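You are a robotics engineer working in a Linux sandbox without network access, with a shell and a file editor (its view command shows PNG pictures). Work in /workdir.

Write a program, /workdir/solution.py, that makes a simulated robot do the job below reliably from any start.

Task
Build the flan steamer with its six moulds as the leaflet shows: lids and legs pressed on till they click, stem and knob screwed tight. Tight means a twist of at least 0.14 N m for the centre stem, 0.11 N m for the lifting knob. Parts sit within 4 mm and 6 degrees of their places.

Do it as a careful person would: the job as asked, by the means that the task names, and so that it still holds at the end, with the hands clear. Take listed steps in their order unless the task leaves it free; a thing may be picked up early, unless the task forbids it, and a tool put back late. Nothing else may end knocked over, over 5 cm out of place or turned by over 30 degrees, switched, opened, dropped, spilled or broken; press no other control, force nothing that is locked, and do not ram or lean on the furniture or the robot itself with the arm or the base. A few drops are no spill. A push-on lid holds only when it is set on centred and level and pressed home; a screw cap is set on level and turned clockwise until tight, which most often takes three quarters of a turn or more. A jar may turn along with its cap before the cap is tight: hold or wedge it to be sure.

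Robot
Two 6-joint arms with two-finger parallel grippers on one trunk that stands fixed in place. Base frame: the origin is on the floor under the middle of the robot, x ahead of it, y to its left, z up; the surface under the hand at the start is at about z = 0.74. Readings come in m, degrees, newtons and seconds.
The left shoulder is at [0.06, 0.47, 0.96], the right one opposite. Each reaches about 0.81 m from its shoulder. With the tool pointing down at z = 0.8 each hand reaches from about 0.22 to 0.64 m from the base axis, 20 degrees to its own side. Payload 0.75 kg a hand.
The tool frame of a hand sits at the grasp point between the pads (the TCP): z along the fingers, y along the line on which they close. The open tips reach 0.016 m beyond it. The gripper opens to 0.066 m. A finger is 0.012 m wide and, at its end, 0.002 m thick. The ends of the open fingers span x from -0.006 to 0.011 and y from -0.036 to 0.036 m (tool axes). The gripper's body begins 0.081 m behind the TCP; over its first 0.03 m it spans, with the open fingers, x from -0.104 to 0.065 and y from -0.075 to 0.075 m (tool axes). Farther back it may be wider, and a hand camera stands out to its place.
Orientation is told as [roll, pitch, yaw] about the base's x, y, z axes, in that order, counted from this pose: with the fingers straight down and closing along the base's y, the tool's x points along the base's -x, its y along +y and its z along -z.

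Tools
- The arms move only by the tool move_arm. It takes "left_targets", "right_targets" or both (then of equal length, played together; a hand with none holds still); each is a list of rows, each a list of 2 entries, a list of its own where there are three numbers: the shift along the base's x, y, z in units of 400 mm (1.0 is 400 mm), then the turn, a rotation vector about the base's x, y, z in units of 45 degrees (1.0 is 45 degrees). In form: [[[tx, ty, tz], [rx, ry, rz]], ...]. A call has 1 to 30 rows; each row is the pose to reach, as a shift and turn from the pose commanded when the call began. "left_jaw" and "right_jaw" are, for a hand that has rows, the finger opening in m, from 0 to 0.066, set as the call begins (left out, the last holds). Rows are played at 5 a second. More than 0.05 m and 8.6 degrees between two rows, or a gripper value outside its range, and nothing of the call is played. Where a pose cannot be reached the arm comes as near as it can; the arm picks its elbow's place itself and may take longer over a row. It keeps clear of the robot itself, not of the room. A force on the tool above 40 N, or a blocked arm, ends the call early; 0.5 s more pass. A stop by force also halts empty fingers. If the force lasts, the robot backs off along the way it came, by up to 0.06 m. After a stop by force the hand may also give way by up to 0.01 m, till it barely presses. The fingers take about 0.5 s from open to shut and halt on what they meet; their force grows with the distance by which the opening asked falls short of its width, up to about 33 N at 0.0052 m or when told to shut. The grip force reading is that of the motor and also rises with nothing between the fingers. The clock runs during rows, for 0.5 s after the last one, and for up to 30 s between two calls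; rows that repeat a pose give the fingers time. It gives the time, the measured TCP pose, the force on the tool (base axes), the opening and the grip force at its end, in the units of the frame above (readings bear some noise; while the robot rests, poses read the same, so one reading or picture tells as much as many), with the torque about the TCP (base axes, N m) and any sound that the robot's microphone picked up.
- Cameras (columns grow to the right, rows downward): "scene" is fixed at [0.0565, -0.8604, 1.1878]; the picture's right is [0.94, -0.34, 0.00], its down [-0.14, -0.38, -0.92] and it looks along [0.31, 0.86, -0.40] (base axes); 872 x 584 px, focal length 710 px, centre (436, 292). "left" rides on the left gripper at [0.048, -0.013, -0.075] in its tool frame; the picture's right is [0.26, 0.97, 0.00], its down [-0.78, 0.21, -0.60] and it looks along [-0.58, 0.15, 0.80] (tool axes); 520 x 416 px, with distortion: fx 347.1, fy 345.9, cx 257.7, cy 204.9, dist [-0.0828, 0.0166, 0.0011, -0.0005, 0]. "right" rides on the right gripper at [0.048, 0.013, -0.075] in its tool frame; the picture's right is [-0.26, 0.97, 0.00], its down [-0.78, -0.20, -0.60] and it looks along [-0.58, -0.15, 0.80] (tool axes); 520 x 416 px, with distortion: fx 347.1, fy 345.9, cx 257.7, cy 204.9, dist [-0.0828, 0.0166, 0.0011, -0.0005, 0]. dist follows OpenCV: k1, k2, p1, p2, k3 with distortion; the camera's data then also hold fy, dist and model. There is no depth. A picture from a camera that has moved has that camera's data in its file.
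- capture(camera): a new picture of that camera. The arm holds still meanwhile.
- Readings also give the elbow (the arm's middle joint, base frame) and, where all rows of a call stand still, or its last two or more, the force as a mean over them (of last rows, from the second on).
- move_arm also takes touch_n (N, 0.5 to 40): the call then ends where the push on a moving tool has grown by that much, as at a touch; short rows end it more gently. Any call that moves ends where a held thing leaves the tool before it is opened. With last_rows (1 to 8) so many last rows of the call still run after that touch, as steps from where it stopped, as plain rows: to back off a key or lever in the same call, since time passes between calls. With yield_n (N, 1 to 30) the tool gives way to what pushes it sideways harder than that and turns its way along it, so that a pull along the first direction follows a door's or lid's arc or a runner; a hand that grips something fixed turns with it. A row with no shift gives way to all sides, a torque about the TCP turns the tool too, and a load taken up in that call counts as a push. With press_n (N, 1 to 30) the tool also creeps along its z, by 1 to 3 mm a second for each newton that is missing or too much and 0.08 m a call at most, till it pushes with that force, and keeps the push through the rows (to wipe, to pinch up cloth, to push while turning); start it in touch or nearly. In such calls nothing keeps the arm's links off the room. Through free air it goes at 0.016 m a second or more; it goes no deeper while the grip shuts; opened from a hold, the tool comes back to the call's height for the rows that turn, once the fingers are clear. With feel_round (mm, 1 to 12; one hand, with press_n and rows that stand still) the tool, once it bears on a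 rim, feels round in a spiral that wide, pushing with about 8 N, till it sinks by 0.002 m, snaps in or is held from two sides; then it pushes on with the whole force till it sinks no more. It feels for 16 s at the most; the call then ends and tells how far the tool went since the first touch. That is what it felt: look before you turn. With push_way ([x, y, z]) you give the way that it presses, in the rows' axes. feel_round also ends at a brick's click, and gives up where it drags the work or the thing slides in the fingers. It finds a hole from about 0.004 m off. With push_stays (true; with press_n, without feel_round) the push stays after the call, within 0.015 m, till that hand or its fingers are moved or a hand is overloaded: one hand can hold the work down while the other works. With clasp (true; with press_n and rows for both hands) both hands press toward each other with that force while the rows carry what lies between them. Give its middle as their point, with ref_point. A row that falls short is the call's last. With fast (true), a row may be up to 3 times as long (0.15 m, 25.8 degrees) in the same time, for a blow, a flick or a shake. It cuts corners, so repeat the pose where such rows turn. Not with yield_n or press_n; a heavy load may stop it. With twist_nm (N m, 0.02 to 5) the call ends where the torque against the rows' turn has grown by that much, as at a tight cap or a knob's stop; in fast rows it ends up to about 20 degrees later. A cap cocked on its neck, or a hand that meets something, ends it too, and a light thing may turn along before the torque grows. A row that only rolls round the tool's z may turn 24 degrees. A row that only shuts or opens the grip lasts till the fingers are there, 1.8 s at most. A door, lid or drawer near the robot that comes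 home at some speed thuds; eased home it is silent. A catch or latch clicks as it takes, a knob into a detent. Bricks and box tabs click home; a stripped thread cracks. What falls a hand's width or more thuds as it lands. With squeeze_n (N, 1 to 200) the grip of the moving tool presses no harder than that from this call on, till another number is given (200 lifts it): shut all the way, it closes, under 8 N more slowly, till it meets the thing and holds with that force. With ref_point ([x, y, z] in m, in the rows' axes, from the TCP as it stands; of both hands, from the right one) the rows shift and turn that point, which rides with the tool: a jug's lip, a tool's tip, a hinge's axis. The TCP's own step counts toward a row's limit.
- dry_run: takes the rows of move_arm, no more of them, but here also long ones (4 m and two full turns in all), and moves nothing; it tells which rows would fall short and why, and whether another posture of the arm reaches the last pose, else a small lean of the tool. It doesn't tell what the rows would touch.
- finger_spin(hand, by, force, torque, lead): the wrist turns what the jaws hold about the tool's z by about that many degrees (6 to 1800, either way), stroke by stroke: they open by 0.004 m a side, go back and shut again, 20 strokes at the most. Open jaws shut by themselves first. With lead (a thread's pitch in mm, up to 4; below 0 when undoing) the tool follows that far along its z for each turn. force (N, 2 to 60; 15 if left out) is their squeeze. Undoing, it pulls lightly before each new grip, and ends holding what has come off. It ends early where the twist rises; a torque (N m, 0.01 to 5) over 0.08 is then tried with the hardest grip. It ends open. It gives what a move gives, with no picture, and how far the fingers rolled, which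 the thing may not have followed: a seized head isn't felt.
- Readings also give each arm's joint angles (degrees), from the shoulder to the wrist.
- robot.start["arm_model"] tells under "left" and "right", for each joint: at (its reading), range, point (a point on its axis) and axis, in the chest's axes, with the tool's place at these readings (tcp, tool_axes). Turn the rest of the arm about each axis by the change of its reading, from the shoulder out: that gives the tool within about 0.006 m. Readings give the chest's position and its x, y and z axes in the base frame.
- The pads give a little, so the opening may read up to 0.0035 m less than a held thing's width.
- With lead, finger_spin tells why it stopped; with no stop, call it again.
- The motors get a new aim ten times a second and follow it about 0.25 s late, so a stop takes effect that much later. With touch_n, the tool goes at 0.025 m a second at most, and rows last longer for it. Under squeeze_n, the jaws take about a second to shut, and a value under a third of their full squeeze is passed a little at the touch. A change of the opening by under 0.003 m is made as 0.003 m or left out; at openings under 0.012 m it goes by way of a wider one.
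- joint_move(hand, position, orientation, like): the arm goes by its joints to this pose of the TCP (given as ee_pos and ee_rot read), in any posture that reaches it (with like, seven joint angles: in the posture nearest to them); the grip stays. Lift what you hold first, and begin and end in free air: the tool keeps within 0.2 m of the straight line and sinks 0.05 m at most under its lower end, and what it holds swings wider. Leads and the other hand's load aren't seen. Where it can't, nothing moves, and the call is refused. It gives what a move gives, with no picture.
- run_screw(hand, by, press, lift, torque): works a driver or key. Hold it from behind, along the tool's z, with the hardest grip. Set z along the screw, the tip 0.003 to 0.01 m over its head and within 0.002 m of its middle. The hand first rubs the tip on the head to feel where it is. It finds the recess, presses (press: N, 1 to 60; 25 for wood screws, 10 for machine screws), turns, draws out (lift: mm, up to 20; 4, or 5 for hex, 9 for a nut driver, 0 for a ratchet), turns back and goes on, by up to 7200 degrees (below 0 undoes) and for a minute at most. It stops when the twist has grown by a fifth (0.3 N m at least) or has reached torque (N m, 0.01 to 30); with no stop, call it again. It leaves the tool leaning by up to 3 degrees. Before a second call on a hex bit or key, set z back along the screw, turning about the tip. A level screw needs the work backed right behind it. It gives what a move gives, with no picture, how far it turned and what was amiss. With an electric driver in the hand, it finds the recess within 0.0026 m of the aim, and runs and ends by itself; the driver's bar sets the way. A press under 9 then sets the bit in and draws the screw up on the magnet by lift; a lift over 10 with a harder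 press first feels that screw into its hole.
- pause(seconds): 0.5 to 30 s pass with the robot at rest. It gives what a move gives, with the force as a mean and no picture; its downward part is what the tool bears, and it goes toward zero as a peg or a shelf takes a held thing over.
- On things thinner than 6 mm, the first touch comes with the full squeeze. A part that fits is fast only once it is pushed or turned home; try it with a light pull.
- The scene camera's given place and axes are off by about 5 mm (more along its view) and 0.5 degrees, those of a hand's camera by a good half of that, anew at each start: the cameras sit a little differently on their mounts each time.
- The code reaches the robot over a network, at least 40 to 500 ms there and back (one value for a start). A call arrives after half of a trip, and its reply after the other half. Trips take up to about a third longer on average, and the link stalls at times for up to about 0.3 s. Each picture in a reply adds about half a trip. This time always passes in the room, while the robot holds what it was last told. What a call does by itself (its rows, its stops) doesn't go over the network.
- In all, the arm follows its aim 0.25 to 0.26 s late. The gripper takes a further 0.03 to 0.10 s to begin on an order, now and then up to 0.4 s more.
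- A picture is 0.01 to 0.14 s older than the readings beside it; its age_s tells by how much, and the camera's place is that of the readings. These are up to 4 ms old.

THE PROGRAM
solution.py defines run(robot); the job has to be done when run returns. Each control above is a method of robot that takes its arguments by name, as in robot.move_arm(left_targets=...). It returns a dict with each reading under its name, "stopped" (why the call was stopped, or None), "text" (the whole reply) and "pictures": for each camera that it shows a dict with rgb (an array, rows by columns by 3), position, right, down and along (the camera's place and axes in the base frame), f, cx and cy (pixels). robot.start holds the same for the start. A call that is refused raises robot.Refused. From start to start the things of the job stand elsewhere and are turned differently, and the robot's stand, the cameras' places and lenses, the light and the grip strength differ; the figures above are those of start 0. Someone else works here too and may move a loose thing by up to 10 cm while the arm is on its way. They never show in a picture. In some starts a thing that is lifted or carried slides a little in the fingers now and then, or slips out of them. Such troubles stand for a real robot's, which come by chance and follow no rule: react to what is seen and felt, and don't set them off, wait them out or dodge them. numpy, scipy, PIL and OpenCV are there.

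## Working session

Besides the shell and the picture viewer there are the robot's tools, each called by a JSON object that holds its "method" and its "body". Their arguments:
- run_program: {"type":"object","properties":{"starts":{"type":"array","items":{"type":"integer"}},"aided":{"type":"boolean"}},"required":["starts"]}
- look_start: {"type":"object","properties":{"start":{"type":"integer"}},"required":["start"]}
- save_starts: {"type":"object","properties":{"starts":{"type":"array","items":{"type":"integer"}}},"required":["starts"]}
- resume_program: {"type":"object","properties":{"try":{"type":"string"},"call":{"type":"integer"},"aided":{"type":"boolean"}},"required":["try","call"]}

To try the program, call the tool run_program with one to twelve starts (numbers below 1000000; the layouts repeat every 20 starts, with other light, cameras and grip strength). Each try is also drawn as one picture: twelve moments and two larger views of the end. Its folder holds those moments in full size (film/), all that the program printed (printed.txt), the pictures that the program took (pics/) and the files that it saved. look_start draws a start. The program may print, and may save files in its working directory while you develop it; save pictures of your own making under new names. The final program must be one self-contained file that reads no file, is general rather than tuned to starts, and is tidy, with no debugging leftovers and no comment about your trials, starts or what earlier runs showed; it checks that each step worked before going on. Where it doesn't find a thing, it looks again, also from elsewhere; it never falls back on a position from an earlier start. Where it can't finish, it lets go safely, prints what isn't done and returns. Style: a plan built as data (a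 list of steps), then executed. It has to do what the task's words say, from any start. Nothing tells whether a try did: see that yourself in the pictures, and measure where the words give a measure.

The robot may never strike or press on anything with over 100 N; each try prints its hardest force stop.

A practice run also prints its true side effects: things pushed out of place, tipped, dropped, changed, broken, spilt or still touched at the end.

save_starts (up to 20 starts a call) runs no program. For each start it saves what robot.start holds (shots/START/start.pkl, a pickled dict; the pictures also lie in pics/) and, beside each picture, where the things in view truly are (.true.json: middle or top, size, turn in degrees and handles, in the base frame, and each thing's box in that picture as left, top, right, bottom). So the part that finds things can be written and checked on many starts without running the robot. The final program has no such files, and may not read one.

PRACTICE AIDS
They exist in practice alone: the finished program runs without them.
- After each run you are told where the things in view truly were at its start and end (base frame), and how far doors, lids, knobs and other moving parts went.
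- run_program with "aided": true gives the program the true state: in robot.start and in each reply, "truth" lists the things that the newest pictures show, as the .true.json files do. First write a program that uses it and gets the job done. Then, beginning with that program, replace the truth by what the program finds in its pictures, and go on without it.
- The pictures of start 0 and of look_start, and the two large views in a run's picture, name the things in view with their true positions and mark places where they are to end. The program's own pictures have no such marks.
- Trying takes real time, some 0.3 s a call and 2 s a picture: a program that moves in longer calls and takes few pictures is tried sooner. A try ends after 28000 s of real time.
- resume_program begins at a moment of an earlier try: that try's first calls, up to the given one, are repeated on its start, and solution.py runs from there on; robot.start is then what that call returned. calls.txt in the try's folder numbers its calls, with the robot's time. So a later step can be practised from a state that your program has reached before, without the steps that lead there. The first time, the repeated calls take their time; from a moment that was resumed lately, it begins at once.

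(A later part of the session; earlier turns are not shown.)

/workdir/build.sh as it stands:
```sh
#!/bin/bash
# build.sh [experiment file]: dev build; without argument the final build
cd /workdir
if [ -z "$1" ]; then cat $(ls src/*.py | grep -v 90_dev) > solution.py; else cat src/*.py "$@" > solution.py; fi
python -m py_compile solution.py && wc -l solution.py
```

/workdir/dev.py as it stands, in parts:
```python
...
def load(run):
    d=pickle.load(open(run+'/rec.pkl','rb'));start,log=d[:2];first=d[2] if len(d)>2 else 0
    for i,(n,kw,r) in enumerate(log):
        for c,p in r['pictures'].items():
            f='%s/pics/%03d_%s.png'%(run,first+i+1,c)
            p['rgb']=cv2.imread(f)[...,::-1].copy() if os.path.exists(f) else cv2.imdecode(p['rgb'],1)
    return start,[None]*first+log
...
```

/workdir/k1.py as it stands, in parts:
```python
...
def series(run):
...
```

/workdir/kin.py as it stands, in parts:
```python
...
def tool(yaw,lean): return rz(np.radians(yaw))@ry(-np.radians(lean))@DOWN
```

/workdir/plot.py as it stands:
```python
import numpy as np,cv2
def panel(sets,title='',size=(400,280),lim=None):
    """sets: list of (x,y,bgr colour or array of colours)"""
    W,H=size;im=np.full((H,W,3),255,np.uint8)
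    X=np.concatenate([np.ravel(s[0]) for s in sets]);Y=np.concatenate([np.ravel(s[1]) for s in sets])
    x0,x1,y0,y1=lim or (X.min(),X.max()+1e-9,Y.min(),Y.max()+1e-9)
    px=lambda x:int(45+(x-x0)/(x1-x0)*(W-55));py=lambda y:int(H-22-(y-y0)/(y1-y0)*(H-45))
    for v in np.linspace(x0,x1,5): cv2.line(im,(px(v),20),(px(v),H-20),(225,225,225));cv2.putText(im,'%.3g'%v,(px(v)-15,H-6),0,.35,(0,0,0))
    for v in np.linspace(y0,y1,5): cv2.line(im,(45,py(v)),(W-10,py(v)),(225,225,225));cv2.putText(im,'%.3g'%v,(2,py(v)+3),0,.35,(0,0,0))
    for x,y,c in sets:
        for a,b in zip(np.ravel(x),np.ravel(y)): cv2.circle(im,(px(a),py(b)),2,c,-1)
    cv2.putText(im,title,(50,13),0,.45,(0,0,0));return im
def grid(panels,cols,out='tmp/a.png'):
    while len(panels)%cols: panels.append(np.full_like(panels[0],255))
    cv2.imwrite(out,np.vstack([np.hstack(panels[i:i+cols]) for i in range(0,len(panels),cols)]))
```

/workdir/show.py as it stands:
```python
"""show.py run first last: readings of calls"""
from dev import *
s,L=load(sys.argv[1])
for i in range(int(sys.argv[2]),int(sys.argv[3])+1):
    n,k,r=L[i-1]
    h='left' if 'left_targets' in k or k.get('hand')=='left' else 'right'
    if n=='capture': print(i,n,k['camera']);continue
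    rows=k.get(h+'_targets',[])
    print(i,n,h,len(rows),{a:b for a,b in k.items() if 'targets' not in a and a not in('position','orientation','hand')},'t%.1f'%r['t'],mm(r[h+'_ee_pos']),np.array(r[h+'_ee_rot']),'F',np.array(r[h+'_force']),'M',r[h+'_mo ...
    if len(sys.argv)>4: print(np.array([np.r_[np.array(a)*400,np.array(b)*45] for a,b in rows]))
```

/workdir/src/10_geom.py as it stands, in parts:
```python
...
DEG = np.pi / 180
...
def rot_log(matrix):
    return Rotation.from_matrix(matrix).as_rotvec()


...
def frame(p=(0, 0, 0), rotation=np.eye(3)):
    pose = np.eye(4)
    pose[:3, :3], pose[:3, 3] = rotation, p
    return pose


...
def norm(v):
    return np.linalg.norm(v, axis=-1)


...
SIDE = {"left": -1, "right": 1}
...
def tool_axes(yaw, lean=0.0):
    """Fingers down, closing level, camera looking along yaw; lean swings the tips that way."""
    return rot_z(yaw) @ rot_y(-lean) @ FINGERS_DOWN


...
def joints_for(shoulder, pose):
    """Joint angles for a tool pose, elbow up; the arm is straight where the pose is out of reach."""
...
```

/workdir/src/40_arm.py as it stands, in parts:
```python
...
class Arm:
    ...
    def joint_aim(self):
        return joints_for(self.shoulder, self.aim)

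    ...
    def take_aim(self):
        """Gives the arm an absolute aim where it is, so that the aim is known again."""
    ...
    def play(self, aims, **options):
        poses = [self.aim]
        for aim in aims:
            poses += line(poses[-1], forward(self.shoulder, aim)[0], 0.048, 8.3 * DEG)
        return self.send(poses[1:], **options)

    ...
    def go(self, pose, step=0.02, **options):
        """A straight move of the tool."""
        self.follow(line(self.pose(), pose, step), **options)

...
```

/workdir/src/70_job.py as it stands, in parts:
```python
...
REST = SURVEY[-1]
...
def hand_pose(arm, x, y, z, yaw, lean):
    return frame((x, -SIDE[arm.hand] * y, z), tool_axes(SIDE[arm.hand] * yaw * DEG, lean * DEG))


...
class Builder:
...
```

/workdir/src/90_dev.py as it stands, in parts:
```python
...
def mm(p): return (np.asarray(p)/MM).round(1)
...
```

View /workdir/tmp/a.png

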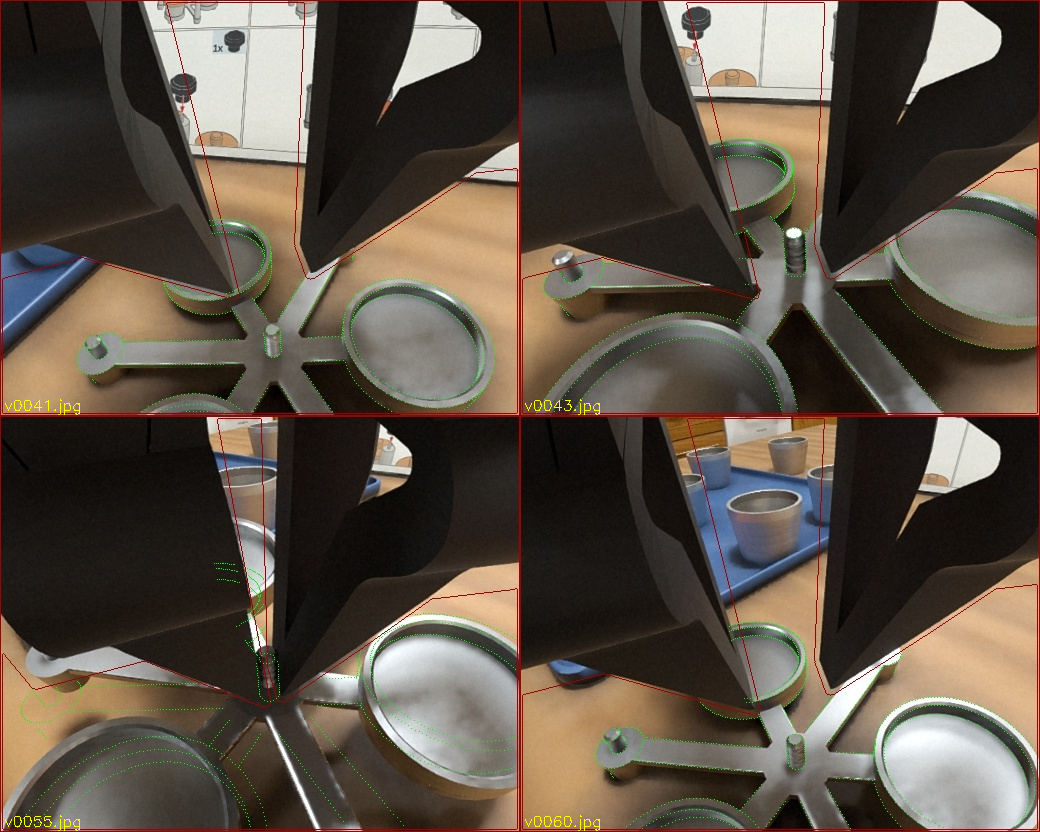

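```bash
cd /workdir; python - <<'E'
from k1 import *
np.set_printoptions(precision=2)
o=series('runs/023_start1')
for n,d,b,l,F,q in o['right']:
    if 38<n<62: print(n,'moved',d,'lag',b,'F',F,'q',q.round())
print('big radial forces')
for h in SIDE:
  for n,d,b,l,F,q in o[h]:
    if norm(F[:2])>12: print(h,n,'moved',d,'lag',b,'F',F,'q',q.round())
E
python show.py runs/023_start1 47 47 v;  python show.py runs/023_start1 50 50 v
```

```text
39 moved [-0.15 -0.76  0.46 -0.22  0.12 -0.03] lag [-0.22 -0.64 -0.26 -0.09  0.02 -0.3 ] F [ 1.5  0.1 -0.8] q [  5. -19. 121.   1.  87.   5.]
40 moved [ 41.88  76.55 -77.38  -2.42 -24.79  -1.84] lag [ 0.26 -0.01 -1.34  0.02 -0.4  -0.18] F [-8.9 -8.8  1. ] q [46. 58. 44. -2. 62.  3.]
42 moved [ 0.18  4.47  0.16 -0.04 -4.64  0.02] lag [ 0.06 -0.68  0.87  0.08 -1.   -0.15] F [-0.2 -0.5  7.7] q [47. 62. 44. -2. 58.  3.]
44 moved [-0.28  0.01 -0.11 -0.03 -0.2   0.42] lag [-0.08 -3.66  1.05 -0.11 -0.91  0.13] F [ 7.1  8.5 -3.1] q [46. 62. 44. -2. 58.  3.]
45 moved [ 0.15 -0.76  1.19 -0.12 -0.83 -0.35] lag [ 0.19 -3.1   0.06  0.02 -0.28 -0.08] F [ 9.9 10.4 -3.8] q [47. 61. 45. -2. 57.  3.]
46 moved [ 0.03 -0.05  0.01 -0.12  0.24  0.09] lag [ 0.16 -3.06  0.04  0.14 -0.51 -0.17] F [-1.5 -1.9  0.2] q [47. 61. 45. -2. 57.  3.]
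47 moved [ 0.06 -0.09 -0.52  0.1   2.41 -0.05] lag [ 0.1  -5.35 -1.09  0.05  0.51 -0.22] F [ 18.8  21.2 -10.8] q [47. 61. 45. -2. 59.  3.]
49 moved [ 0.41 -0.75  1.37  0.1   4.67 -0.42] lag [ 0.02 -1.91 -0.5   0.04  0.17 -0.08] F [ 7.   7.  -1.1] q [47. 61. 46. -2. 64.  2.]
50 moved [ 0.01 -2.15 -0.6   0.05  3.45 -0.01] lag [ 0.01 -3.6  -1.31  0.04  0.14 -0.27] F [ 0.5  0.6 -8.3] q [47. 58. 46. -2. 68.  2.]
52 moved [ 1.73 -0.65  4.04  0.11  1.29 -0.72] lag [ 0.11 -1.98 -0.11  0.02 -0.12  0.03] F [ 3.5  3.4 -3. ] q [49. 58. 50. -2. 69.  2.]
53 moved [ 0.09 -1.82 -1.02  0.04  3.44 -0.01] lag [ 0.02 -3.77 -1.14  0.01  0.3  -0.26] F [ 1.6  0.5 -8.4] q [49. 56. 49. -2. 72.  2.]
54 moved [ 12.78 -20.18  43.52   0.77 -35.9   -2.61] lag [ 0.06 -0.99  0.24 -0.17 -0.27  0.28] F [-0.6 -0.9 -0.8] q [62. 36. 92. -1. 36. -1.]
56 moved [-0.04  2.69  0.27 -0.23 -3.35  0.57] lag [-0.26 -0.45  0.24  0.   -0.47 -0.33] F [-0.5 -0.1  8. ] q [62. 38. 92. -1. 33. -0.]
57 moved [ 0.04 -0.01 -0.08 -0.02  0.29  0.06] lag [-0.04 -1.53 -0.2   0.04 -0.39 -0.  ] F [-1.5 -2.9 -3.4] q [62. 38. 92. -1. 33. -0.]
58 moved [-0.03  0.02 -0.06  0.07 -0.26 -0.18] lag [-0.01 -1.54 -0.14 -0.03 -0.13  0.18] F [ 0.5  0.3 -0.6] q [62. 38. 92. -1. 33. -1.]
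59 moved [ 0.05 -3.8  -1.2   0.25  4.91 -0.2 ] lag [-0.06 -2.98 -0.17 -0.04 -0.15 -0.1 ] F [ 0.1  0.1 -5.6] q [62. 35. 91. -1. 38. -1.]
61 moved [-56.87 -52.86  30.7    1.58  47.85   2.34] lag [-0.59 -1.37 -0.18  0.05  0.83 -0.1 ] F [5.6 1.4 0.9] q [  5. -18. 122.   1.  86.   2.]
big radial forces
left 78 moved [-0.38  0.33 -0.69  0.65 -0.3   0.14] lag [-0.32 -0.85 -0.35  0.63 -0.41 -0.11] F [-7.5 12.9 -0.2] q [-63.  56.  50.   4.  66.  -5.]
left 79 moved [ 0.51 -0.67  1.33 -0.92 -0.6  -0.62] lag [-0.09 -3.35 -0.25  0.47  0.05 -0.37] F [  7.7 -15.1  -4.1] q [-63.  55.  51.   3.  65.  -6.]
left 83 moved [-0.    0.34 -0.53 -0.01  0.32 -0.68] lag [ 0.01 -0.61 -0.91  0.07  0.13 -0.3 ] F [-7.1 12.7 -0.2] q [-63.  56.  50.   4.  65.  -6.]
left 103 moved [ 0.   -0.37  0.44 -0.02 -0.45 -0.7 ] lag [-0.02 -3.09 -0.16  0.07 -0.26 -0.27] F [  5.2 -11.8  -2.4] q [-69.  46.  68.   2.  65.   2.]
left 185 moved [ 0.01 -0.2   0.4  -0.04 -0.42  0.02] lag [-0.2   1.29  0.82  0.32  0.64 -0.37] F [  7.6 -10.6  20.6] q [-59.  40.  77.   2.  62. -17.]
left 452 moved [-0.07 -0.13  0.38  0.03 -0.44 -0.39] lag [-0.16 -3.93  1.01 -0.04 -0.9  -0.23] F [  7.9 -14.6  -1. ] q [-63.  52.  43.   1.  76.   9.]
left 453 moved [ 0.12 -0.04 -0.11 -0.    0.15  0.02] lag [ 0.08 -3.99  1.21 -0.09 -1.09  0.06] F [  7.4 -16.5  -1.2] q [-63.  52.  43.   1.  76.   9.]
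left 454 moved [-0.02 -0.2   0.08 -0.04  0.11  0.29] lag [-0.26 -3.97  1.22 -0.15 -1.26 -0.18] F [  6.  -11.6  -1.7] q [-63.  52.  43.   1.  76.   9.]
left 455 moved [-0.03 -0.16  0.18 -0.2  -0.08 -0.09] lag [-0.22 -3.92  1.23 -0.03 -1.25 -0.39] F [  8.2 -15.5  -1.7] q [-63.  52.  44.   1.  76.   9.]
left 457 moved [-0.03 -0.47  0.88  0.21 -0.54 -0.2 ] lag [ 0.15 -3.8   1.11  0.17 -1.08 -0.2 ] F [  6.5 -15.7  -1.4] q [-63.  52.  45.   1.  74.   9.]
left 491 moved [ 0.18 -0.31  0.22 -0.03  0.52  0.3 ] lag [-0.03 -3.78  1.12  0.58 -0.45 -0.29] F [14.6 -5.1 -2.7] q [-18.  60.  46.   4.  71. -27.]
left 494 moved [ 0.03  1.12 -0.52 -0.16  1.67  0.21] lag [ 0.08 -1.69  1.74  0.19 -1.29 -0.13] F [-12.3   3.    1.8] q [-18.  61.  45.   4.  71. -27.]
left 495 moved [ 0.06 -0.57  0.2  -0.05 -0.65 -0.03] lag [ 0.02 -3.98  1.65  0.23 -1.33 -0.32] F [16.7 -5.  -1.7] q [-18.  60.  45.   4.  71. -27.]
left 496 moved [ 0.03 -0.48  0.88 -0.04 -0.76  0.11] lag [-0.01 -3.5   0.77  0.28 -0.57 -0.43] F [15.7 -5.3  0.1] q [-18.  59.  46.   4.  70. -27.]
left 524 moved [ 0.07 -0.64  0.57 -0.29 -0.25  0.14] lag [-0.06 -3.18  0.51  0.08 -0.53  0.22] F [  6.  -11.2  -0.8] q [-60.  35.  69.   1.  75.  -3.]
left 526 moved [-0.11 -0.66  0.37  0.22  0.02 -0.56] lag [-0.24 -3.09  0.46  0.21 -0.57 -0.17] F [  6.1 -10.9  -0.9] q [-60.  35.  69.   2.  75.  -3.]
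left 579 moved [-20.82  20.75 -62.78   0.48  41.52  -0.27] lag [-0.32 -3.84  1.34  0.1  -1.01 -0.19] F [  8.3 -16.4   1.2] q [-63.  50.  39.   2.  82.   9.]
left 583 moved [-0.07 -0.42  0.12 -0.19 -0.18  0.05] lag [-0.14 -3.94  1.28 -0.06 -1.09 -0.22] F [  8.7 -16.7   0.6] q [-63.  52.  40.   1.  81.   9.]
left 584 moved [ 0.11 -0.37  0.65  0.07 -0.49 -0.02] lag [-0.05 -3.63  0.72  0.21 -0.75 -0.25] F [  9.5 -16.3   0.2] q [-63.  51.  40.   1.  80.   9.]
left 591 moved [ 0.    0.38 -7.02 -0.1   6.75  0.18] lag [-0.08 -0.51 -0.75  0.09  0.17 -0.29] F [-8.9 15.3 -2.5] q [-63.  52.  34.   1.  87.   9.]
right 40 moved [ 41.88  76.55 -77.38  -2.42 -24.79  -1.84] lag [ 0.26 -0.01 -1.34  0.02 -0.4  -0.18] F [-8.9 -8.8  1. ] q [46. 58. 44. -2. 62.  3.]
right 45 moved [ 0.15 -0.76  1.19 -0.12 -0.83 -0.35] lag [ 0.19 -3.1   0.06  0.02 -0.28 -0.08] F [ 9.9 10.4 -3.8] q [47. 61. 45. -2. 57.  3.]
right 47 moved [ 0.06 -0.09 -0.52  0.1   2.41 -0.05] lag [ 0.1  -5.35 -1.09  0.05  0.51 -0.22] F [ 18.8  21.2 -10.8] q [47. 61. 45. -2. 59.  3.]
right 240 moved [ 0.02 -1.4  -1.97  0.04  2.47  0.05] lag [-0.05 -2.85 -0.1   0.03  0.03  0.24] F [ 9.  11.1 -1.1] q [53. 53. 47.  8. 81. 70.]
right 264 moved [ 0.04 -0.83  1.59  0.02 -1.07  0.03] lag [-0.13 -2.86 -0.16  0.01 -0.22 -0.09] F [ 5.9 13.6 -1.9] q [69. 53. 49. -0. 82. -4.]
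right 265 moved [-0.04  0.6   0.9  -0.02 -1.3  -0.03] lag [-0.09 -0.21 -0.43  0.03 -0.19 -0.07] F [ -4.8 -11.1   3.5] q [69. 54. 50. -0. 81. -4.]
right 266 moved [-0.02  0.33 -0.64  0.01  0.2   0.07] lag [-0.07 -0.32  0.2   0.02 -0.81 -0.14] F [ -5.4 -13.4   5.1] q [68. 54. 49. -0. 81. -3.]
right 278 moved [-0.02 -0.16  0.55  0.03 -0.9  -0.02] lag [-0.14 -2.78 -0.38 -0.01  0.36 -0.41] F [ 5.4 13.8 -2. ] q [69. 53. 48. -0. 83. -3.]
right 281 moved [ 0.01  0.41 -0.73 -0.02  0.72  0.02] lag [-0.12 -0.61 -0.1  -0.03 -0.37  0.11] F [ -5.1 -12.   -0.5] q [69. 53. 47. -0. 84. -4.]
right 369 moved [ 0.   -0.35  0.99  0.01 -0.54  0.1 ] lag [-0.27 -2.55 -0.56  0.2   0.27 -0.39] F [ 5.2 11.8  1. ] q [62. 34. 55.  0. 90.  5.]
right 635 moved [ 0.02 -0.49  1.07 -0.04 -0.66 -0.27] lag [ 0.04 -2.69  0.05  0.05 -0.32 -0.14] F [ 5.5 11.2  0. ] q [  62.   34.   65.    0.   81. -156.]
47 move_arm right 5 {} t117.2 [496.6 -15.8 775.5] [ -1.1 -14.5  44.7] F [ 18.8  21.2 -10.8] M [0.08, -0.04, 0.05] w5.1 q [47 61 45 -2 60  3]
[[ 1.8  1.7  6.6  0.3 -0.3 -0. ]
 [ 1.9  1.8 16.6  0.4 -0.4 -0. ]
 [ 1.5  1.4 24.9  0.4 -0.4 -0. ]
 [ 1.2  1.  33.3  0.4 -0.4 -0. ]
 [ 1.2  1.  33.3  0.4 -0.4 -0. ]]
50 move_arm right 6 {} t121.9 [477.8 -29.1 796.7] [-1.3 -8.5 45.3] F [ 0.5  0.6 -8.3] M [0.13, -0.14, 0.01] w5.0 q [47 58 46 -2 68  2]
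[[ 3.3  3.5 13.8  1.1 -1.   0.1]
 [ 3.7  4.  24.7  1.3 -1.3  0.1]
 [ 3.4  3.7 32.2  1.3 -1.3  0.1]
 [ 3.1  3.3 39.8  1.3 -1.3  0.1]
 [ 2.8  3.  47.3  1.3 -1.3  0.1]
 [ 2.8  3.  47.3  1.3 -1.3  0.1]]
```

```bash
cd /workdir; cat > ex/j2.py <<'E'
def final_run(robot):
    b=Builder(robot)
    for a in b.arms:
        a.take_aim();a.go(hand_pose(a,*REST),.04,rest=2)
    for a in b.arms:
        s=SIDE[a.hand];print(a.hand)
        for q2,q3,q5 in ((45,45,60),(55,35,40),(58,30,15)):
            q=np.array([-12*s,q2,q3,0,q5,0])*DEG
            up=q-np.array([0,12,0,0,0,0])*DEG
            a.play(np.linspace(a.joint_aim(),up,25));a.play(np.linspace(up,q,8).tolist()+[q])
            print(' pose',mm(a.reading[:3,3]),'load %.2f'%a.tool.load(q)[1]);out=[]
            for k in range(2,10):
                aim=q-np.array([0,k,0,0,0,0])*DEG;ok=a.play([aim,aim]);r=robot.log[-1][2]
                out.append('%d:%.1f/%.0f%s'%(k,(a.tool.q[1]-aim[1])/DEG,norm(np.array(r[a.hand+'_force'])),'' if ok else '!'))
            print('  steps',*out);out=[]
            for per in (1,2,4):
                a.play(np.linspace(a.joint_aim(),q,8).tolist()+[q]);n=12//per
                ok=a.play(np.linspace(q,up,n+1)[1:]);out.append('%d:%.1f%s'%(per,(a.tool.q[1]-up[1])/DEG,'' if ok else '!'))
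            print('  speed',*out)
        a.play(np.linspace(a.joint_aim(),joints_for(a.shoulder,hand_pose(a,*REST)),30))
    if robot.start['t']>=0 and abs(robot.start['left_ee_pos'][0]-.2717)<1e-3:
      a=b.arms[1];a.go(hand_pose(a,.36,.05,.98,-50,0),.04,rest=2);res={}
      for yaw in (-150,-105,-60,-15,30,75):
        for y in (-.08,.02,.15):
          for z in (.77,.81,.86,.92):
            P=[frame((x,y,z),tool_axes(yaw*DEG)) for x in .33-.008*np.arange(30)]
            rows=[[((p-a.aim)[:3,3]/.4).tolist(),(rot_log(p[:3,:3]@a.aim[:3,:3].T)/(45*DEG)).tolist()] for p in P]
            try: res[yaw,y,z]=robot.robot.dry_run(left_targets=rows)['text']
            except robot.Refused as e: res[yaw,y,z]='refused '+str(e)
      pickle.dump(res,open('dry.pkl','wb'))
E
./build.sh ex/j2.py
```

```text
1783 solution.py
```

{"method": "run_program", "body": {"starts": [0,1,3,18], "aided": true}}

```text
start 0: the program ran to its end; ended at 238 s after 175 calls; force stops 0; side effects: none; picture: runs/024_start0/film.png
truly, at the start (base frame, m): steamer base middle [0.423, -0.04, 0.753], turned -102.0 degrees; pudding mould middle [0.644, 0.351, 0.761], turned 42.0 degrees; pudding mould middle [0.475, 0.245, 0.765], turned -90.0 degrees; pudding mould middle [0.475, 0.155, 0.765], turned -90.0 degrees; pudding mould middle [0.342, 0.427, 0.761], turned 44.0 degrees; pudding mould middle [0.375, 0.245, 0.765], turned -90.0 degrees; pudding mould middle [0.375, 0.155, 0.765], turned -90.0 degrees; steamer shelf middle [0.453, -0.261, 0.756], turned -90.0 degrees; mould lid middle [0.298, 0.337, 0.755], turned -13.0 degrees; mould lid middle [0.273, 0.245, 0.755], turned -90.0 degrees; mould lid middle [0.273, 0.153, 0.755], turned -90.0 degrees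; mould lid middle [0.286, -0.22, 0.755], turned -90.0 degrees; mould lid middle [0.287, -0.312, 0.755], turned -90.0 degrees; mould lid middle [0.287, -0.404, 0.755], turned -90.0 degrees; shelf leg middle [0.509, -0.379, 0.782], turned -90.0 degrees; shelf leg middle [0.475, -0.423, 0.782], turned -90.0 degrees
truly, at the end (base frame, m): steamer base middle [0.423, -0.04, 0.753], turned -102.0 degrees; pudding mould middle [0.644, 0.351, 0.761], turned 42.0 degrees; pudding mould middle [0.475, 0.245, 0.765], turned -90.0 degrees; pudding mould middle [0.475, 0.155, 0.765], turned -90.0 degrees; pudding mould middle [0.342, 0.427, 0.761], turned 44.0 degrees; pudding mould middle [0.375, 0.245, 0.765], turned -90.0 degrees; pudding mould middle [0.375, 0.155, 0.765], turned -90.0 degrees; steamer shelf middle [0.453, -0.261, 0.756], turned -90.0 degrees; mould lid middle [0.298, 0.337, 0.755], turned -13.0 degrees; mould lid middle [0.273, 0.245, 0.755], turned -90.0 degrees; mould lid middle [0.273, 0.153, 0.755], turned -90.0 degrees; mould lid middle [0.286, -0.22, 0.755], turned -90.0 degrees; mould lid middle [0.287, -0.312, 0.755], turned -90.0 degrees; mould lid middle [0.287, -0.404, 0.755], turned -90.0 degrees; shelf leg middle [0.509, -0.379, 0.782], turned -90.0 degrees; shelf leg middle [0.475, -0.423, 0.782], turned -90.0 degrees
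right
 pose [ 698.1 -604.3  949.5] load 1.12
  steps 2:2.4/4 3:2.8/11 4:2.7/13 5:3.0/4 6:3.0/7 7:2.8/15 8:2.8/6 9:2.7/12
  speed 1:2.9 2:2.5 4:2.7
 pose [ 776.3 -620.3  941.9] load 1.20
  steps 2:3.0/18 3:3.4/15 4:3.6/9 5:3.3/19 6:3.3/17 7:3.3/12 8:3.5/9 9:3.1/7
  speed 1:3.5 2:3.4 4:3.1
 pose [ 823.6 -631.4 1024.2] load 1.23
  steps 2:2.2/5 3:3.1/3 4:3.3/4 5:2.8/20 6:3.2/5 7:3.4/5 8:2.9/20 9:2.9/18
  speed 1:2.9 2:3.3 4:2.7
left
 pose [699.1 604.2 945.9] load 1.12
  steps 2:3.0/9 3:3.4/5 4:3.1/8 5:3.4/5 6:3.1/7 7:2.8/16 8:2.9/5 9:2.7/4
  speed 1:2.6 2:3.0 4:3.1
 pose [776.2 620.4 941.6] load 1.20
  steps 2:3.1/8 3:3.3/13 4:3.5/13 5:2.9/18 6:3.3/6 7:3.2/15 8:3.1/12 9:3.1/18
  speed 1:2.9 2:2.9 4:3.2
 pose [ 823.   631.7 1019.4] load 1.23
  steps 2:2.3/14 3:3.1/7 4:3.1/13 5:3.2/11 6:3.3/9 7:3.1/16 8:2.8/17 9:2.9/10
  speed 1:2.6 2:2.7 4:3.4
 103  220s END cpu 1

start 1: the program ran to its end; ended at 209 s after 102 calls; force stops 0; side effects: none; picture: runs/024_start1/film.png
truly, at the start (base frame, m): steamer base middle [0.501, -0.012, 0.753], turned -94.0 degrees; pudding mould middle [0.518, 0.332, 0.765], turned -90.0 degrees; pudding mould middle [0.627, 0.303, 0.761], turned 164.0 degrees; pudding mould middle [0.515, 0.131, 0.765], turned -176.0 degrees; pudding mould middle [0.327, 0.426, 0.761], turned 178.0 degrees; pudding mould middle [0.418, 0.242, 0.765], turned -90.0 degrees; pudding mould middle [0.425, 0.128, 0.765], turned 167.0 degrees; steamer shelf middle [0.489, -0.255, 0.756], turned -90.0 degrees; mould lid middle [0.316, 0.333, 0.755], turned -90.0 degrees; mould lid middle [0.316, 0.241, 0.755], turned -90.0 degrees; mould lid middle [0.317, 0.149, 0.755], turned -90.0 degrees; mould lid middle [0.339, -0.213, 0.755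], turned 119.0 degrees; mould lid middle [0.323, -0.305, 0.755], turned -90.0 degrees; mould lid middle [0.323, -0.397, 0.755], turned -90.0 degrees; shelf leg middle [0.545, -0.373, 0.782], turned -90.0 degrees; shelf leg middle [0.51, -0.417, 0.782], turned -90.0 degrees
truly, at the end (base frame, m): steamer base middle [0.501, -0.012, 0.753], turned -94.0 degrees; pudding mould middle [0.518, 0.332, 0.765], turned -90.0 degrees; pudding mould middle [0.627, 0.303, 0.761], turned 164.0 degrees; pudding mould middle [0.515, 0.131, 0.765], turned -176.0 degrees; pudding mould middle [0.327, 0.426, 0.761], turned 178.0 degrees; pudding mould middle [0.418, 0.242, 0.765], turned -90.0 degrees; pudding mould middle [0.425, 0.128, 0.765], turned 167.0 degrees; steamer shelf middle [0.489, -0.255, 0.756], turned -90.0 degrees; mould lid middle [0.316, 0.333, 0.755], turned -90.0 degrees; mould lid middle [0.316, 0.241, 0.755], turned -90.0 degrees; mould lid middle [0.317, 0.149, 0.755], turned -90.0 degrees; mould lid middle [0.339, -0.213, 0.755], turned 119.0 degrees; mould lid middle [0.323, -0.305, 0.755], turned -90.0 degrees; mould lid middle [0.323, -0.397, 0.755], turned -90.0 degrees; shelf leg middle [0.545, -0.373, 0.782], turned -90.0 degrees; shelf leg middle [0.51, -0.417, 0.782], turned -90.0 degrees
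right
 pose [ 697.5 -603.5  948.1] load 1.12
  steps 2:2.3/3 3:2.8/11 4:2.7/14 5:3.1/4 6:3.0/6 7:3.2/6 8:3.3/4 9:3.0/15
  speed 1:2.7 2:3.1 4:3.3
 pose [ 774.6 -621.3  944.4] load 1.20
  steps 2:1.7/6 3:2.7/6 4:3.6/4 5:3.0/17 6:2.8/17 7:2.5/18 8:3.1/6 9:3.2/4
  speed 1:3.0 2:2.5 4:3.1
 pose [ 824.2 -631.3 1018.3] load 1.23
  steps 2:2.9/20 3:2.8/15 4:3.2/4 5:2.7/16 6:2.5/18 7:2.6/14 8:3.1/8 9:2.9/8
  speed 1:3.4 2:2.4 4:2.7
left
 pose [698.3 604.3 951.1] load 1.12
  steps 2:2.2/8 3:3.2/7 4:3.0/18 5:3.3/7 6:3.3/6 7:2.9/16 8:2.8/17 9:2.9/10
  speed 1:3.3 2:3.3 4:3.5
 pose [776.6 622.4 942.7] load 1.20
  steps 2:3.0/9 3:4.0/14 4:4.3/6 5:3.6/20 6:2.9/20 7:3.4/10 8:3.3/19 9:2.9/9
  speed 1:3.1 2:3.8 4:3.5
 pose [ 823.4  633.4 1020.4] load 1.23
  steps 2:2.7/11 3:3.3/4 4:2.8/18 5:3.5/4 6:3.2/18 7:3.0/16 8:2.8/4 9:3.3/5
  speed 1:4.1 2:3.8 4:3.6
 102  209s END cpu 1

start 3: the program ran to its end; ended at 202 s after 102 calls; force stops 0; side effects: none; picture: runs/024_start3/film.png
truly, at the start (base frame, m): steamer base middle [0.498, -0.126, 0.753], turned -118.0 degrees; pudding mould middle [0.554, 0.223, 0.765], turned -114.0 degrees; pudding mould middle [0.669, 0.143, 0.761], turned 153.0 degrees; pudding mould middle [0.575, 0.055, 0.765], turned -90.0 degrees; pudding mould middle [0.475, 0.235, 0.765], turned -90.0 degrees; pudding mould middle [0.503, 0.126, 0.765], turned 173.0 degrees; pudding mould middle [0.475, 0.055, 0.765], turned -90.0 degrees; steamer shelf middle [0.553, -0.342, 0.756], turned 89.0 degrees; mould lid middle [0.414, 0.15, 0.755], turned 102.0 degrees; mould lid middle [0.457, 0.327, 0.751], turned 122.0 degrees; mould lid middle [0.373, 0.053, 0.755], turned -90.0 degrees; mould lid middle [0.373, -0.313, 0.755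], turned -90.0 degrees; mould lid middle [0.373, -0.405, 0.755], turned -90.0 degrees; mould lid middle [0.35, -0.499, 0.755], turned -27.0 degrees; shelf leg middle [0.595, -0.473, 0.782], turned -90.0 degrees; shelf leg middle [0.56, -0.517, 0.782], turned -90.0 degrees
truly, at the end (base frame, m): steamer base middle [0.498, -0.126, 0.753], turned -118.0 degrees; pudding mould middle [0.554, 0.223, 0.765], turned -114.0 degrees; pudding mould middle [0.669, 0.143, 0.761], turned 153.0 degrees; pudding mould middle [0.575, 0.055, 0.765], turned -90.0 degrees; pudding mould middle [0.475, 0.235, 0.765], turned -90.0 degrees; pudding mould middle [0.503, 0.126, 0.765], turned 173.0 degrees; pudding mould middle [0.475, 0.055, 0.765], turned -90.0 degrees; steamer shelf middle [0.553, -0.342, 0.756], turned 89.0 degrees; mould lid middle [0.414, 0.15, 0.755], turned 102.0 degrees; mould lid middle [0.457, 0.327, 0.751], turned 122.0 degrees; mould lid middle [0.373, 0.053, 0.755], turned -90.0 degrees; mould lid middle [0.373, -0.313, 0.755], turned -90.0 degrees; mould lid middle [0.373, -0.405, 0.755], turned -90.0 degrees; mould lid middle [0.35, -0.499, 0.755], turned -27.0 degrees; shelf leg middle [0.595, -0.473, 0.782], turned -90.0 degrees; shelf leg middle [0.56, -0.517, 0.782], turned -90.0 degrees
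right
 pose [ 698.5 -606.   951.8] load 1.12
  steps 2:2.1/3 3:3.0/4 4:3.3/4 5:2.9/13 6:2.9/7 7:3.0/5 8:3.1/4 9:2.9/9
  speed 1:2.5 2:2.9 4:3.1
 pose [ 776.6 -623.6  948.1] load 1.20
  steps 2:2.6/2 3:3.3/17 4:3.8/4 5:3.7/4 6:3.5/4 7:3.3/12 8:2.8/19 9:2.9/5
  speed 1:3.1 2:3.1 4:3.5
 pose [ 823.5 -634.  1022.5] load 1.23
  steps 2:2.7/3 3:3.5/14 4:3.3/20 5:3.6/16 6:3.4/18 7:3.6/12 8:3.6/15 9:3.7/7
  speed 1:3.1 2:3.2 4:3.0
left
 pose [698.1 604.3 947.2] load 1.12
  steps 2:2.6/14 3:3.0/7 4:3.3/7 5:3.2/4 6:2.7/5 7:2.6/16 8:2.8/16 9:3.3/8
  speed 1:2.6 2:2.7 4:2.9
 pose [775.9 620.8 945. ] load 1.20
  steps 2:2.3/7 3:3.3/18 4:3.3/4 5:3.4/5 6:3.4/4 7:3.1/4 8:3.1/18 9:3.0/12
  speed 1:3.4 2:3.0 4:3.1
 pose [ 823.7  632.5 1020. ] load 1.23
  steps 2:3.0/5 3:3.0/8 4:3.0/3 5:3.0/19 6:3.4/6 7:3.3/18 8:3.2/8 9:3.3/6
  speed 1:3.2 2:2.8 4:3.2
 102  202s END cpu 1

start 18: the program ran to its end; ended at 210 s after 102 calls; force stops 0; side effects: none; picture: runs/024_start18/film.png
truly, at the start (base frame, m): steamer base middle [0.575, 0.071, 0.753], turned -106.0 degrees; pudding mould middle [0.598, 0.444, 0.765], turned 109.0 degrees; pudding mould middle [0.792, 0.36, 0.761], turned -170.0 degrees; pudding mould middle [0.611, 0.25, 0.765], turned -92.0 degrees; pudding mould middle [0.497, 0.46, 0.765], turned 15.0 degrees; pudding mould middle [0.514, 0.342, 0.765], turned -92.0 degrees; pudding mould middle [0.524, 0.238, 0.765], turned 82.0 degrees; steamer shelf middle [0.589, -0.155, 0.756], turned -90.0 degrees; mould lid middle [0.415, 0.437, 0.755], turned -92.0 degrees; mould lid middle [0.412, 0.345, 0.755], turned -92.0 degrees; mould lid middle [0.409, 0.253, 0.755], turned -92.0 degrees; mould lid middle [0.423, -0.113, 0.755], turned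 -90.0 degrees; mould lid middle [0.423, -0.205, 0.755], turned -90.0 degrees; mould lid middle [0.405, -0.287, 0.755], turned -173.0 degrees; shelf leg middle [0.645, -0.273, 0.782], turned -90.0 degrees; shelf leg middle [0.61, -0.317, 0.782], turned -90.0 degrees
truly, at the end (base frame, m): steamer base middle [0.575, 0.071, 0.753], turned -106.0 degrees; pudding mould middle [0.598, 0.444, 0.765], turned 109.0 degrees; pudding mould middle [0.792, 0.36, 0.761], turned -170.0 degrees; pudding mould middle [0.611, 0.25, 0.765], turned -92.0 degrees; pudding mould middle [0.497, 0.46, 0.765], turned 15.0 degrees; pudding mould middle [0.514, 0.342, 0.765], turned -92.0 degrees; pudding mould middle [0.524, 0.238, 0.765], turned 82.0 degrees; steamer shelf middle [0.589, -0.155, 0.756], turned -90.0 degrees; mould lid middle [0.415, 0.437, 0.755], turned -92.0 degrees; mould lid middle [0.412, 0.345, 0.755], turned -92.0 degrees; mould lid middle [0.409, 0.253, 0.755], turned -92.0 degrees; mould lid middle [0.423, -0.113, 0.755], turned -90.0 degrees; mould lid middle [0.423, -0.205, 0.755], turned -90.0 degrees; mould lid middle [0.405, -0.287, 0.755], turned -173.0 degrees; shelf leg middle [0.645, -0.273, 0.782], turned -90.0 degrees; shelf leg middle [0.61, -0.317, 0.782], turned -90.0 degrees
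right
 pose [ 698.5 -604.5  952.3] load 1.12
  steps 2:2.1/3 3:2.5/17 4:3.0/4 5:2.8/9 6:2.8/6 7:2.8/4 8:3.1/5 9:2.9/12
  speed 1:2.8 2:3.3 4:2.5
 pose [ 775.4 -621.9  945.5] load 1.20
  steps 2:2.2/16 3:3.0/14 4:3.1/4 5:3.0/15 6:2.7/12 7:2.7/9 8:3.0/8 9:3.0/5
  speed 1:3.0 2:3.3 4:3.4
 pose [ 823.7 -633.4 1026.3] load 1.23
  steps 2:2.6/3 3:3.6/10 4:3.5/9 5:3.9/5 6:3.1/17 7:3.4/10 8:3.4/7 9:3.2/11
  speed 1:3.0 2:2.8 4:2.9
left
 pose [698.7 605.  952.5] load 1.12
  steps 2:2.1/9 3:3.0/5 4:3.2/13 5:3.1/12 6:2.8/16 7:2.8/16 8:3.0/8 9:3.2/5
  speed 1:3.0 2:2.7 4:2.9
 pose [775.  623.2 942.4] load 1.20
  steps 2:2.6/15 3:3.2/15 4:3.2/4 5:3.1/3 6:3.6/4 7:3.2/18 8:3.4/9 9:3.0/17
  speed 1:3.5 2:3.1 4:3.2
 pose [ 823.4  632.3 1022. ] load 1.23
  steps 2:2.3/11 3:3.0/4 4:3.0/3 5:3.7/18 6:3.2/19 7:3.2/12 8:3.5/4 9:3.3/5
  speed 1:3.3 2:3.2 4:2.9
 102  210s END cpu 1
```

```bash
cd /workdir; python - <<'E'
import pickle,re
r=pickle.load(open('runs/024_start0/dry.pkl','rb'))
k=list(r)[30];print(k,r[k][:700])
E
cat > ex/j3.py <<'E'
def final_run(robot):
    def call(dz,n,dr=0):
        r=robot.move_arm(right_targets=[[[dr*.68*(k+1)/n/400,dr*.73*(k+1)/n/400,dz*(k+1)/n/400],[0,0,0]] for k in range(n)])
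        print(dz,n,mm(r['right_ee_pos']),r['right_ee_rot'],'F',r['right_force'],'M',r['right_moment'],np.array(r['right_joint angles'])[[1,3,5]])
    for k in range(8): call(6,2)
    call(-20,3);call(-20,3);call(30,3);call(30,1)
E
./build.sh ex/j3.py
```

```text
(-60, 0.02, 0.86) every row is in reach
1759 solution.py
```

{"method": "resume_program", "body": {"try": "023_start1", "call": 46, "aided": true}}

```text
start 1: the program ran to its end; ended at 129 s after 12 calls; force stops 0; side effects: flan base is still touched; picture: runs/025_start1/film.png
truly, at the start (base frame, m): steamer base middle [0.501, -0.012, 0.753], turned -94.0 degrees; pudding mould middle [0.518, 0.332, 0.765], turned -90.0 degrees; pudding mould middle [0.627, 0.303, 0.761], turned 164.0 degrees; pudding mould middle [0.515, 0.131, 0.765], turned -176.0 degrees; pudding mould middle [0.327, 0.426, 0.761], turned 178.0 degrees; pudding mould middle [0.418, 0.242, 0.765], turned -90.0 degrees; pudding mould middle [0.425, 0.128, 0.765], turned 167.0 degrees; steamer shelf middle [0.489, -0.255, 0.756], turned -90.0 degrees; mould lid middle [0.316, 0.333, 0.755], turned -90.0 degrees; mould lid middle [0.316, 0.241, 0.755], turned -90.0 degrees; mould lid middle [0.317, 0.149, 0.755], turned -90.0 degrees; mould lid middle [0.339, -0.213, 0.755], turned 119.0 degrees; mould lid middle [0.323, -0.305, 0.755], turned -90.0 degrees; mould lid middle [0.323, -0.397, 0.755], turned -90.0 degrees; shelf leg middle [0.545, -0.373, 0.782], turned -90.0 degrees; shelf leg middle [0.51, -0.417, 0.782], turned -90.0 degrees
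truly, at the end (base frame, m): steamer base middle [0.5, -0.011, 0.803], turned -94.0 degrees; pudding mould middle [0.518, 0.332, 0.765], turned -90.0 degrees; pudding mould middle [0.627, 0.303, 0.761], turned 164.0 degrees; pudding mould middle [0.515, 0.131, 0.765], turned -176.0 degrees; pudding mould middle [0.327, 0.426, 0.761], turned 178.0 degrees; pudding mould middle [0.418, 0.242, 0.765], turned -90.0 degrees; pudding mould middle [0.425, 0.128, 0.765], turned 167.0 degrees; steamer shelf middle [0.489, -0.255, 0.756], turned -90.0 degrees; mould lid middle [0.316, 0.333, 0.755], turned -90.0 degrees; mould lid middle [0.316, 0.241, 0.755], turned -90.0 degrees; mould lid middle [0.317, 0.149, 0.755], turned -90.0 degrees; mould lid middle [0.339, -0.213, 0.755], turned 119.0 degrees; mould lid middle [0.323, -0.305, 0.755], turned -90.0 degrees; mould lid middle [0.323, -0.397, 0.755], turned -90.0 degrees; shelf leg middle [0.545, -0.373, 0.782], turned -90.0 degrees; shelf leg middle [0.51, -0.417, 0.782], turned -90.0 degrees
6 2 [499.8 -12.7 773.7] [-1.1, -16.1, 44.7] F [5.0, 4.4, -0.7] M [0.24, -0.15, 0.0] [61.4 45.1 57.5]
6 2 [498.6 -13.7 773.8] [-1.1, -15.6, 44.7] F [7.8, 7.3, -3.0] M [0.15, -0.14, -0.02] [61.4 45.1 58. ]
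6 2 [497.1 -14.9 776.7] [-1.1, -15.1, 44.7] F [7.7, 7.9, -9.2] M [0.13, -0.1, -0.01] [61.  45.1 58.8]
6 2 [497.1 -14.5 781.7] [-1.2, -14.9, 44.7] F [2.6, 2.3, -7.7] M [0.12, -0.08, -0.02] [60.8 44.6 59.8]
6 2 [496.7 -14.7 786.9] [-1.2, -14.8, 44.7] F [0.7, 1.9, -8.4] M [0.11, -0.11, 0.0] [60.3 44.6 60.5]
6 2 [497.3 -14.2 793.4] [-1.2, -14.8, 44.7] F [1.0, 0.8, -8.6] M [0.09, -0.11, 0.03] [60.  43.9 61.4]
6 2 [497.7 -13.3 798.1] [-1.2, -15.0, 44.7] F [6.7, 7.3, -8.8] M [0.13, -0.12, -0.01] [59.8 43.4 61.9]
6 2 [498.8 -12.3 806.1] [-1.2, -14.9, 44.6] F [0.8, 1.4, -8.0] M [0.14, -0.1, -0.01] [59.7 42.  63.5]
-20 3 [500.3 -10.5 799.7] [-1.1, -16.1, 44.7] F [10.0, 9.1, -5.8] M [-0.12, 0.14, 0.0] [59.7 43.5 60.9]
-20 3 [502.6  -7.6 796.2] [-1.1, -17.6, 44.7] F [0.0, -0.5, -2.8] M [-0.13, 0.13, -0.03] [59.7 44.5 58.3]
30 3 [498.6 -11.9 799.9] [-1.2, -15.4, 44.7] F [-2.3, -1.4, -7.1] M [0.13, -0.1, -0.03] [59.6 43.4 61.6]
30 1 [500.2 -10.5 822.2] [-1.2, -14.9, 44.8] F [1.2, 0.6, -8.5] M [0.08, -0.13, 0.01] [59.5 39.4 66.4]
  12  129s END cpu 1
```

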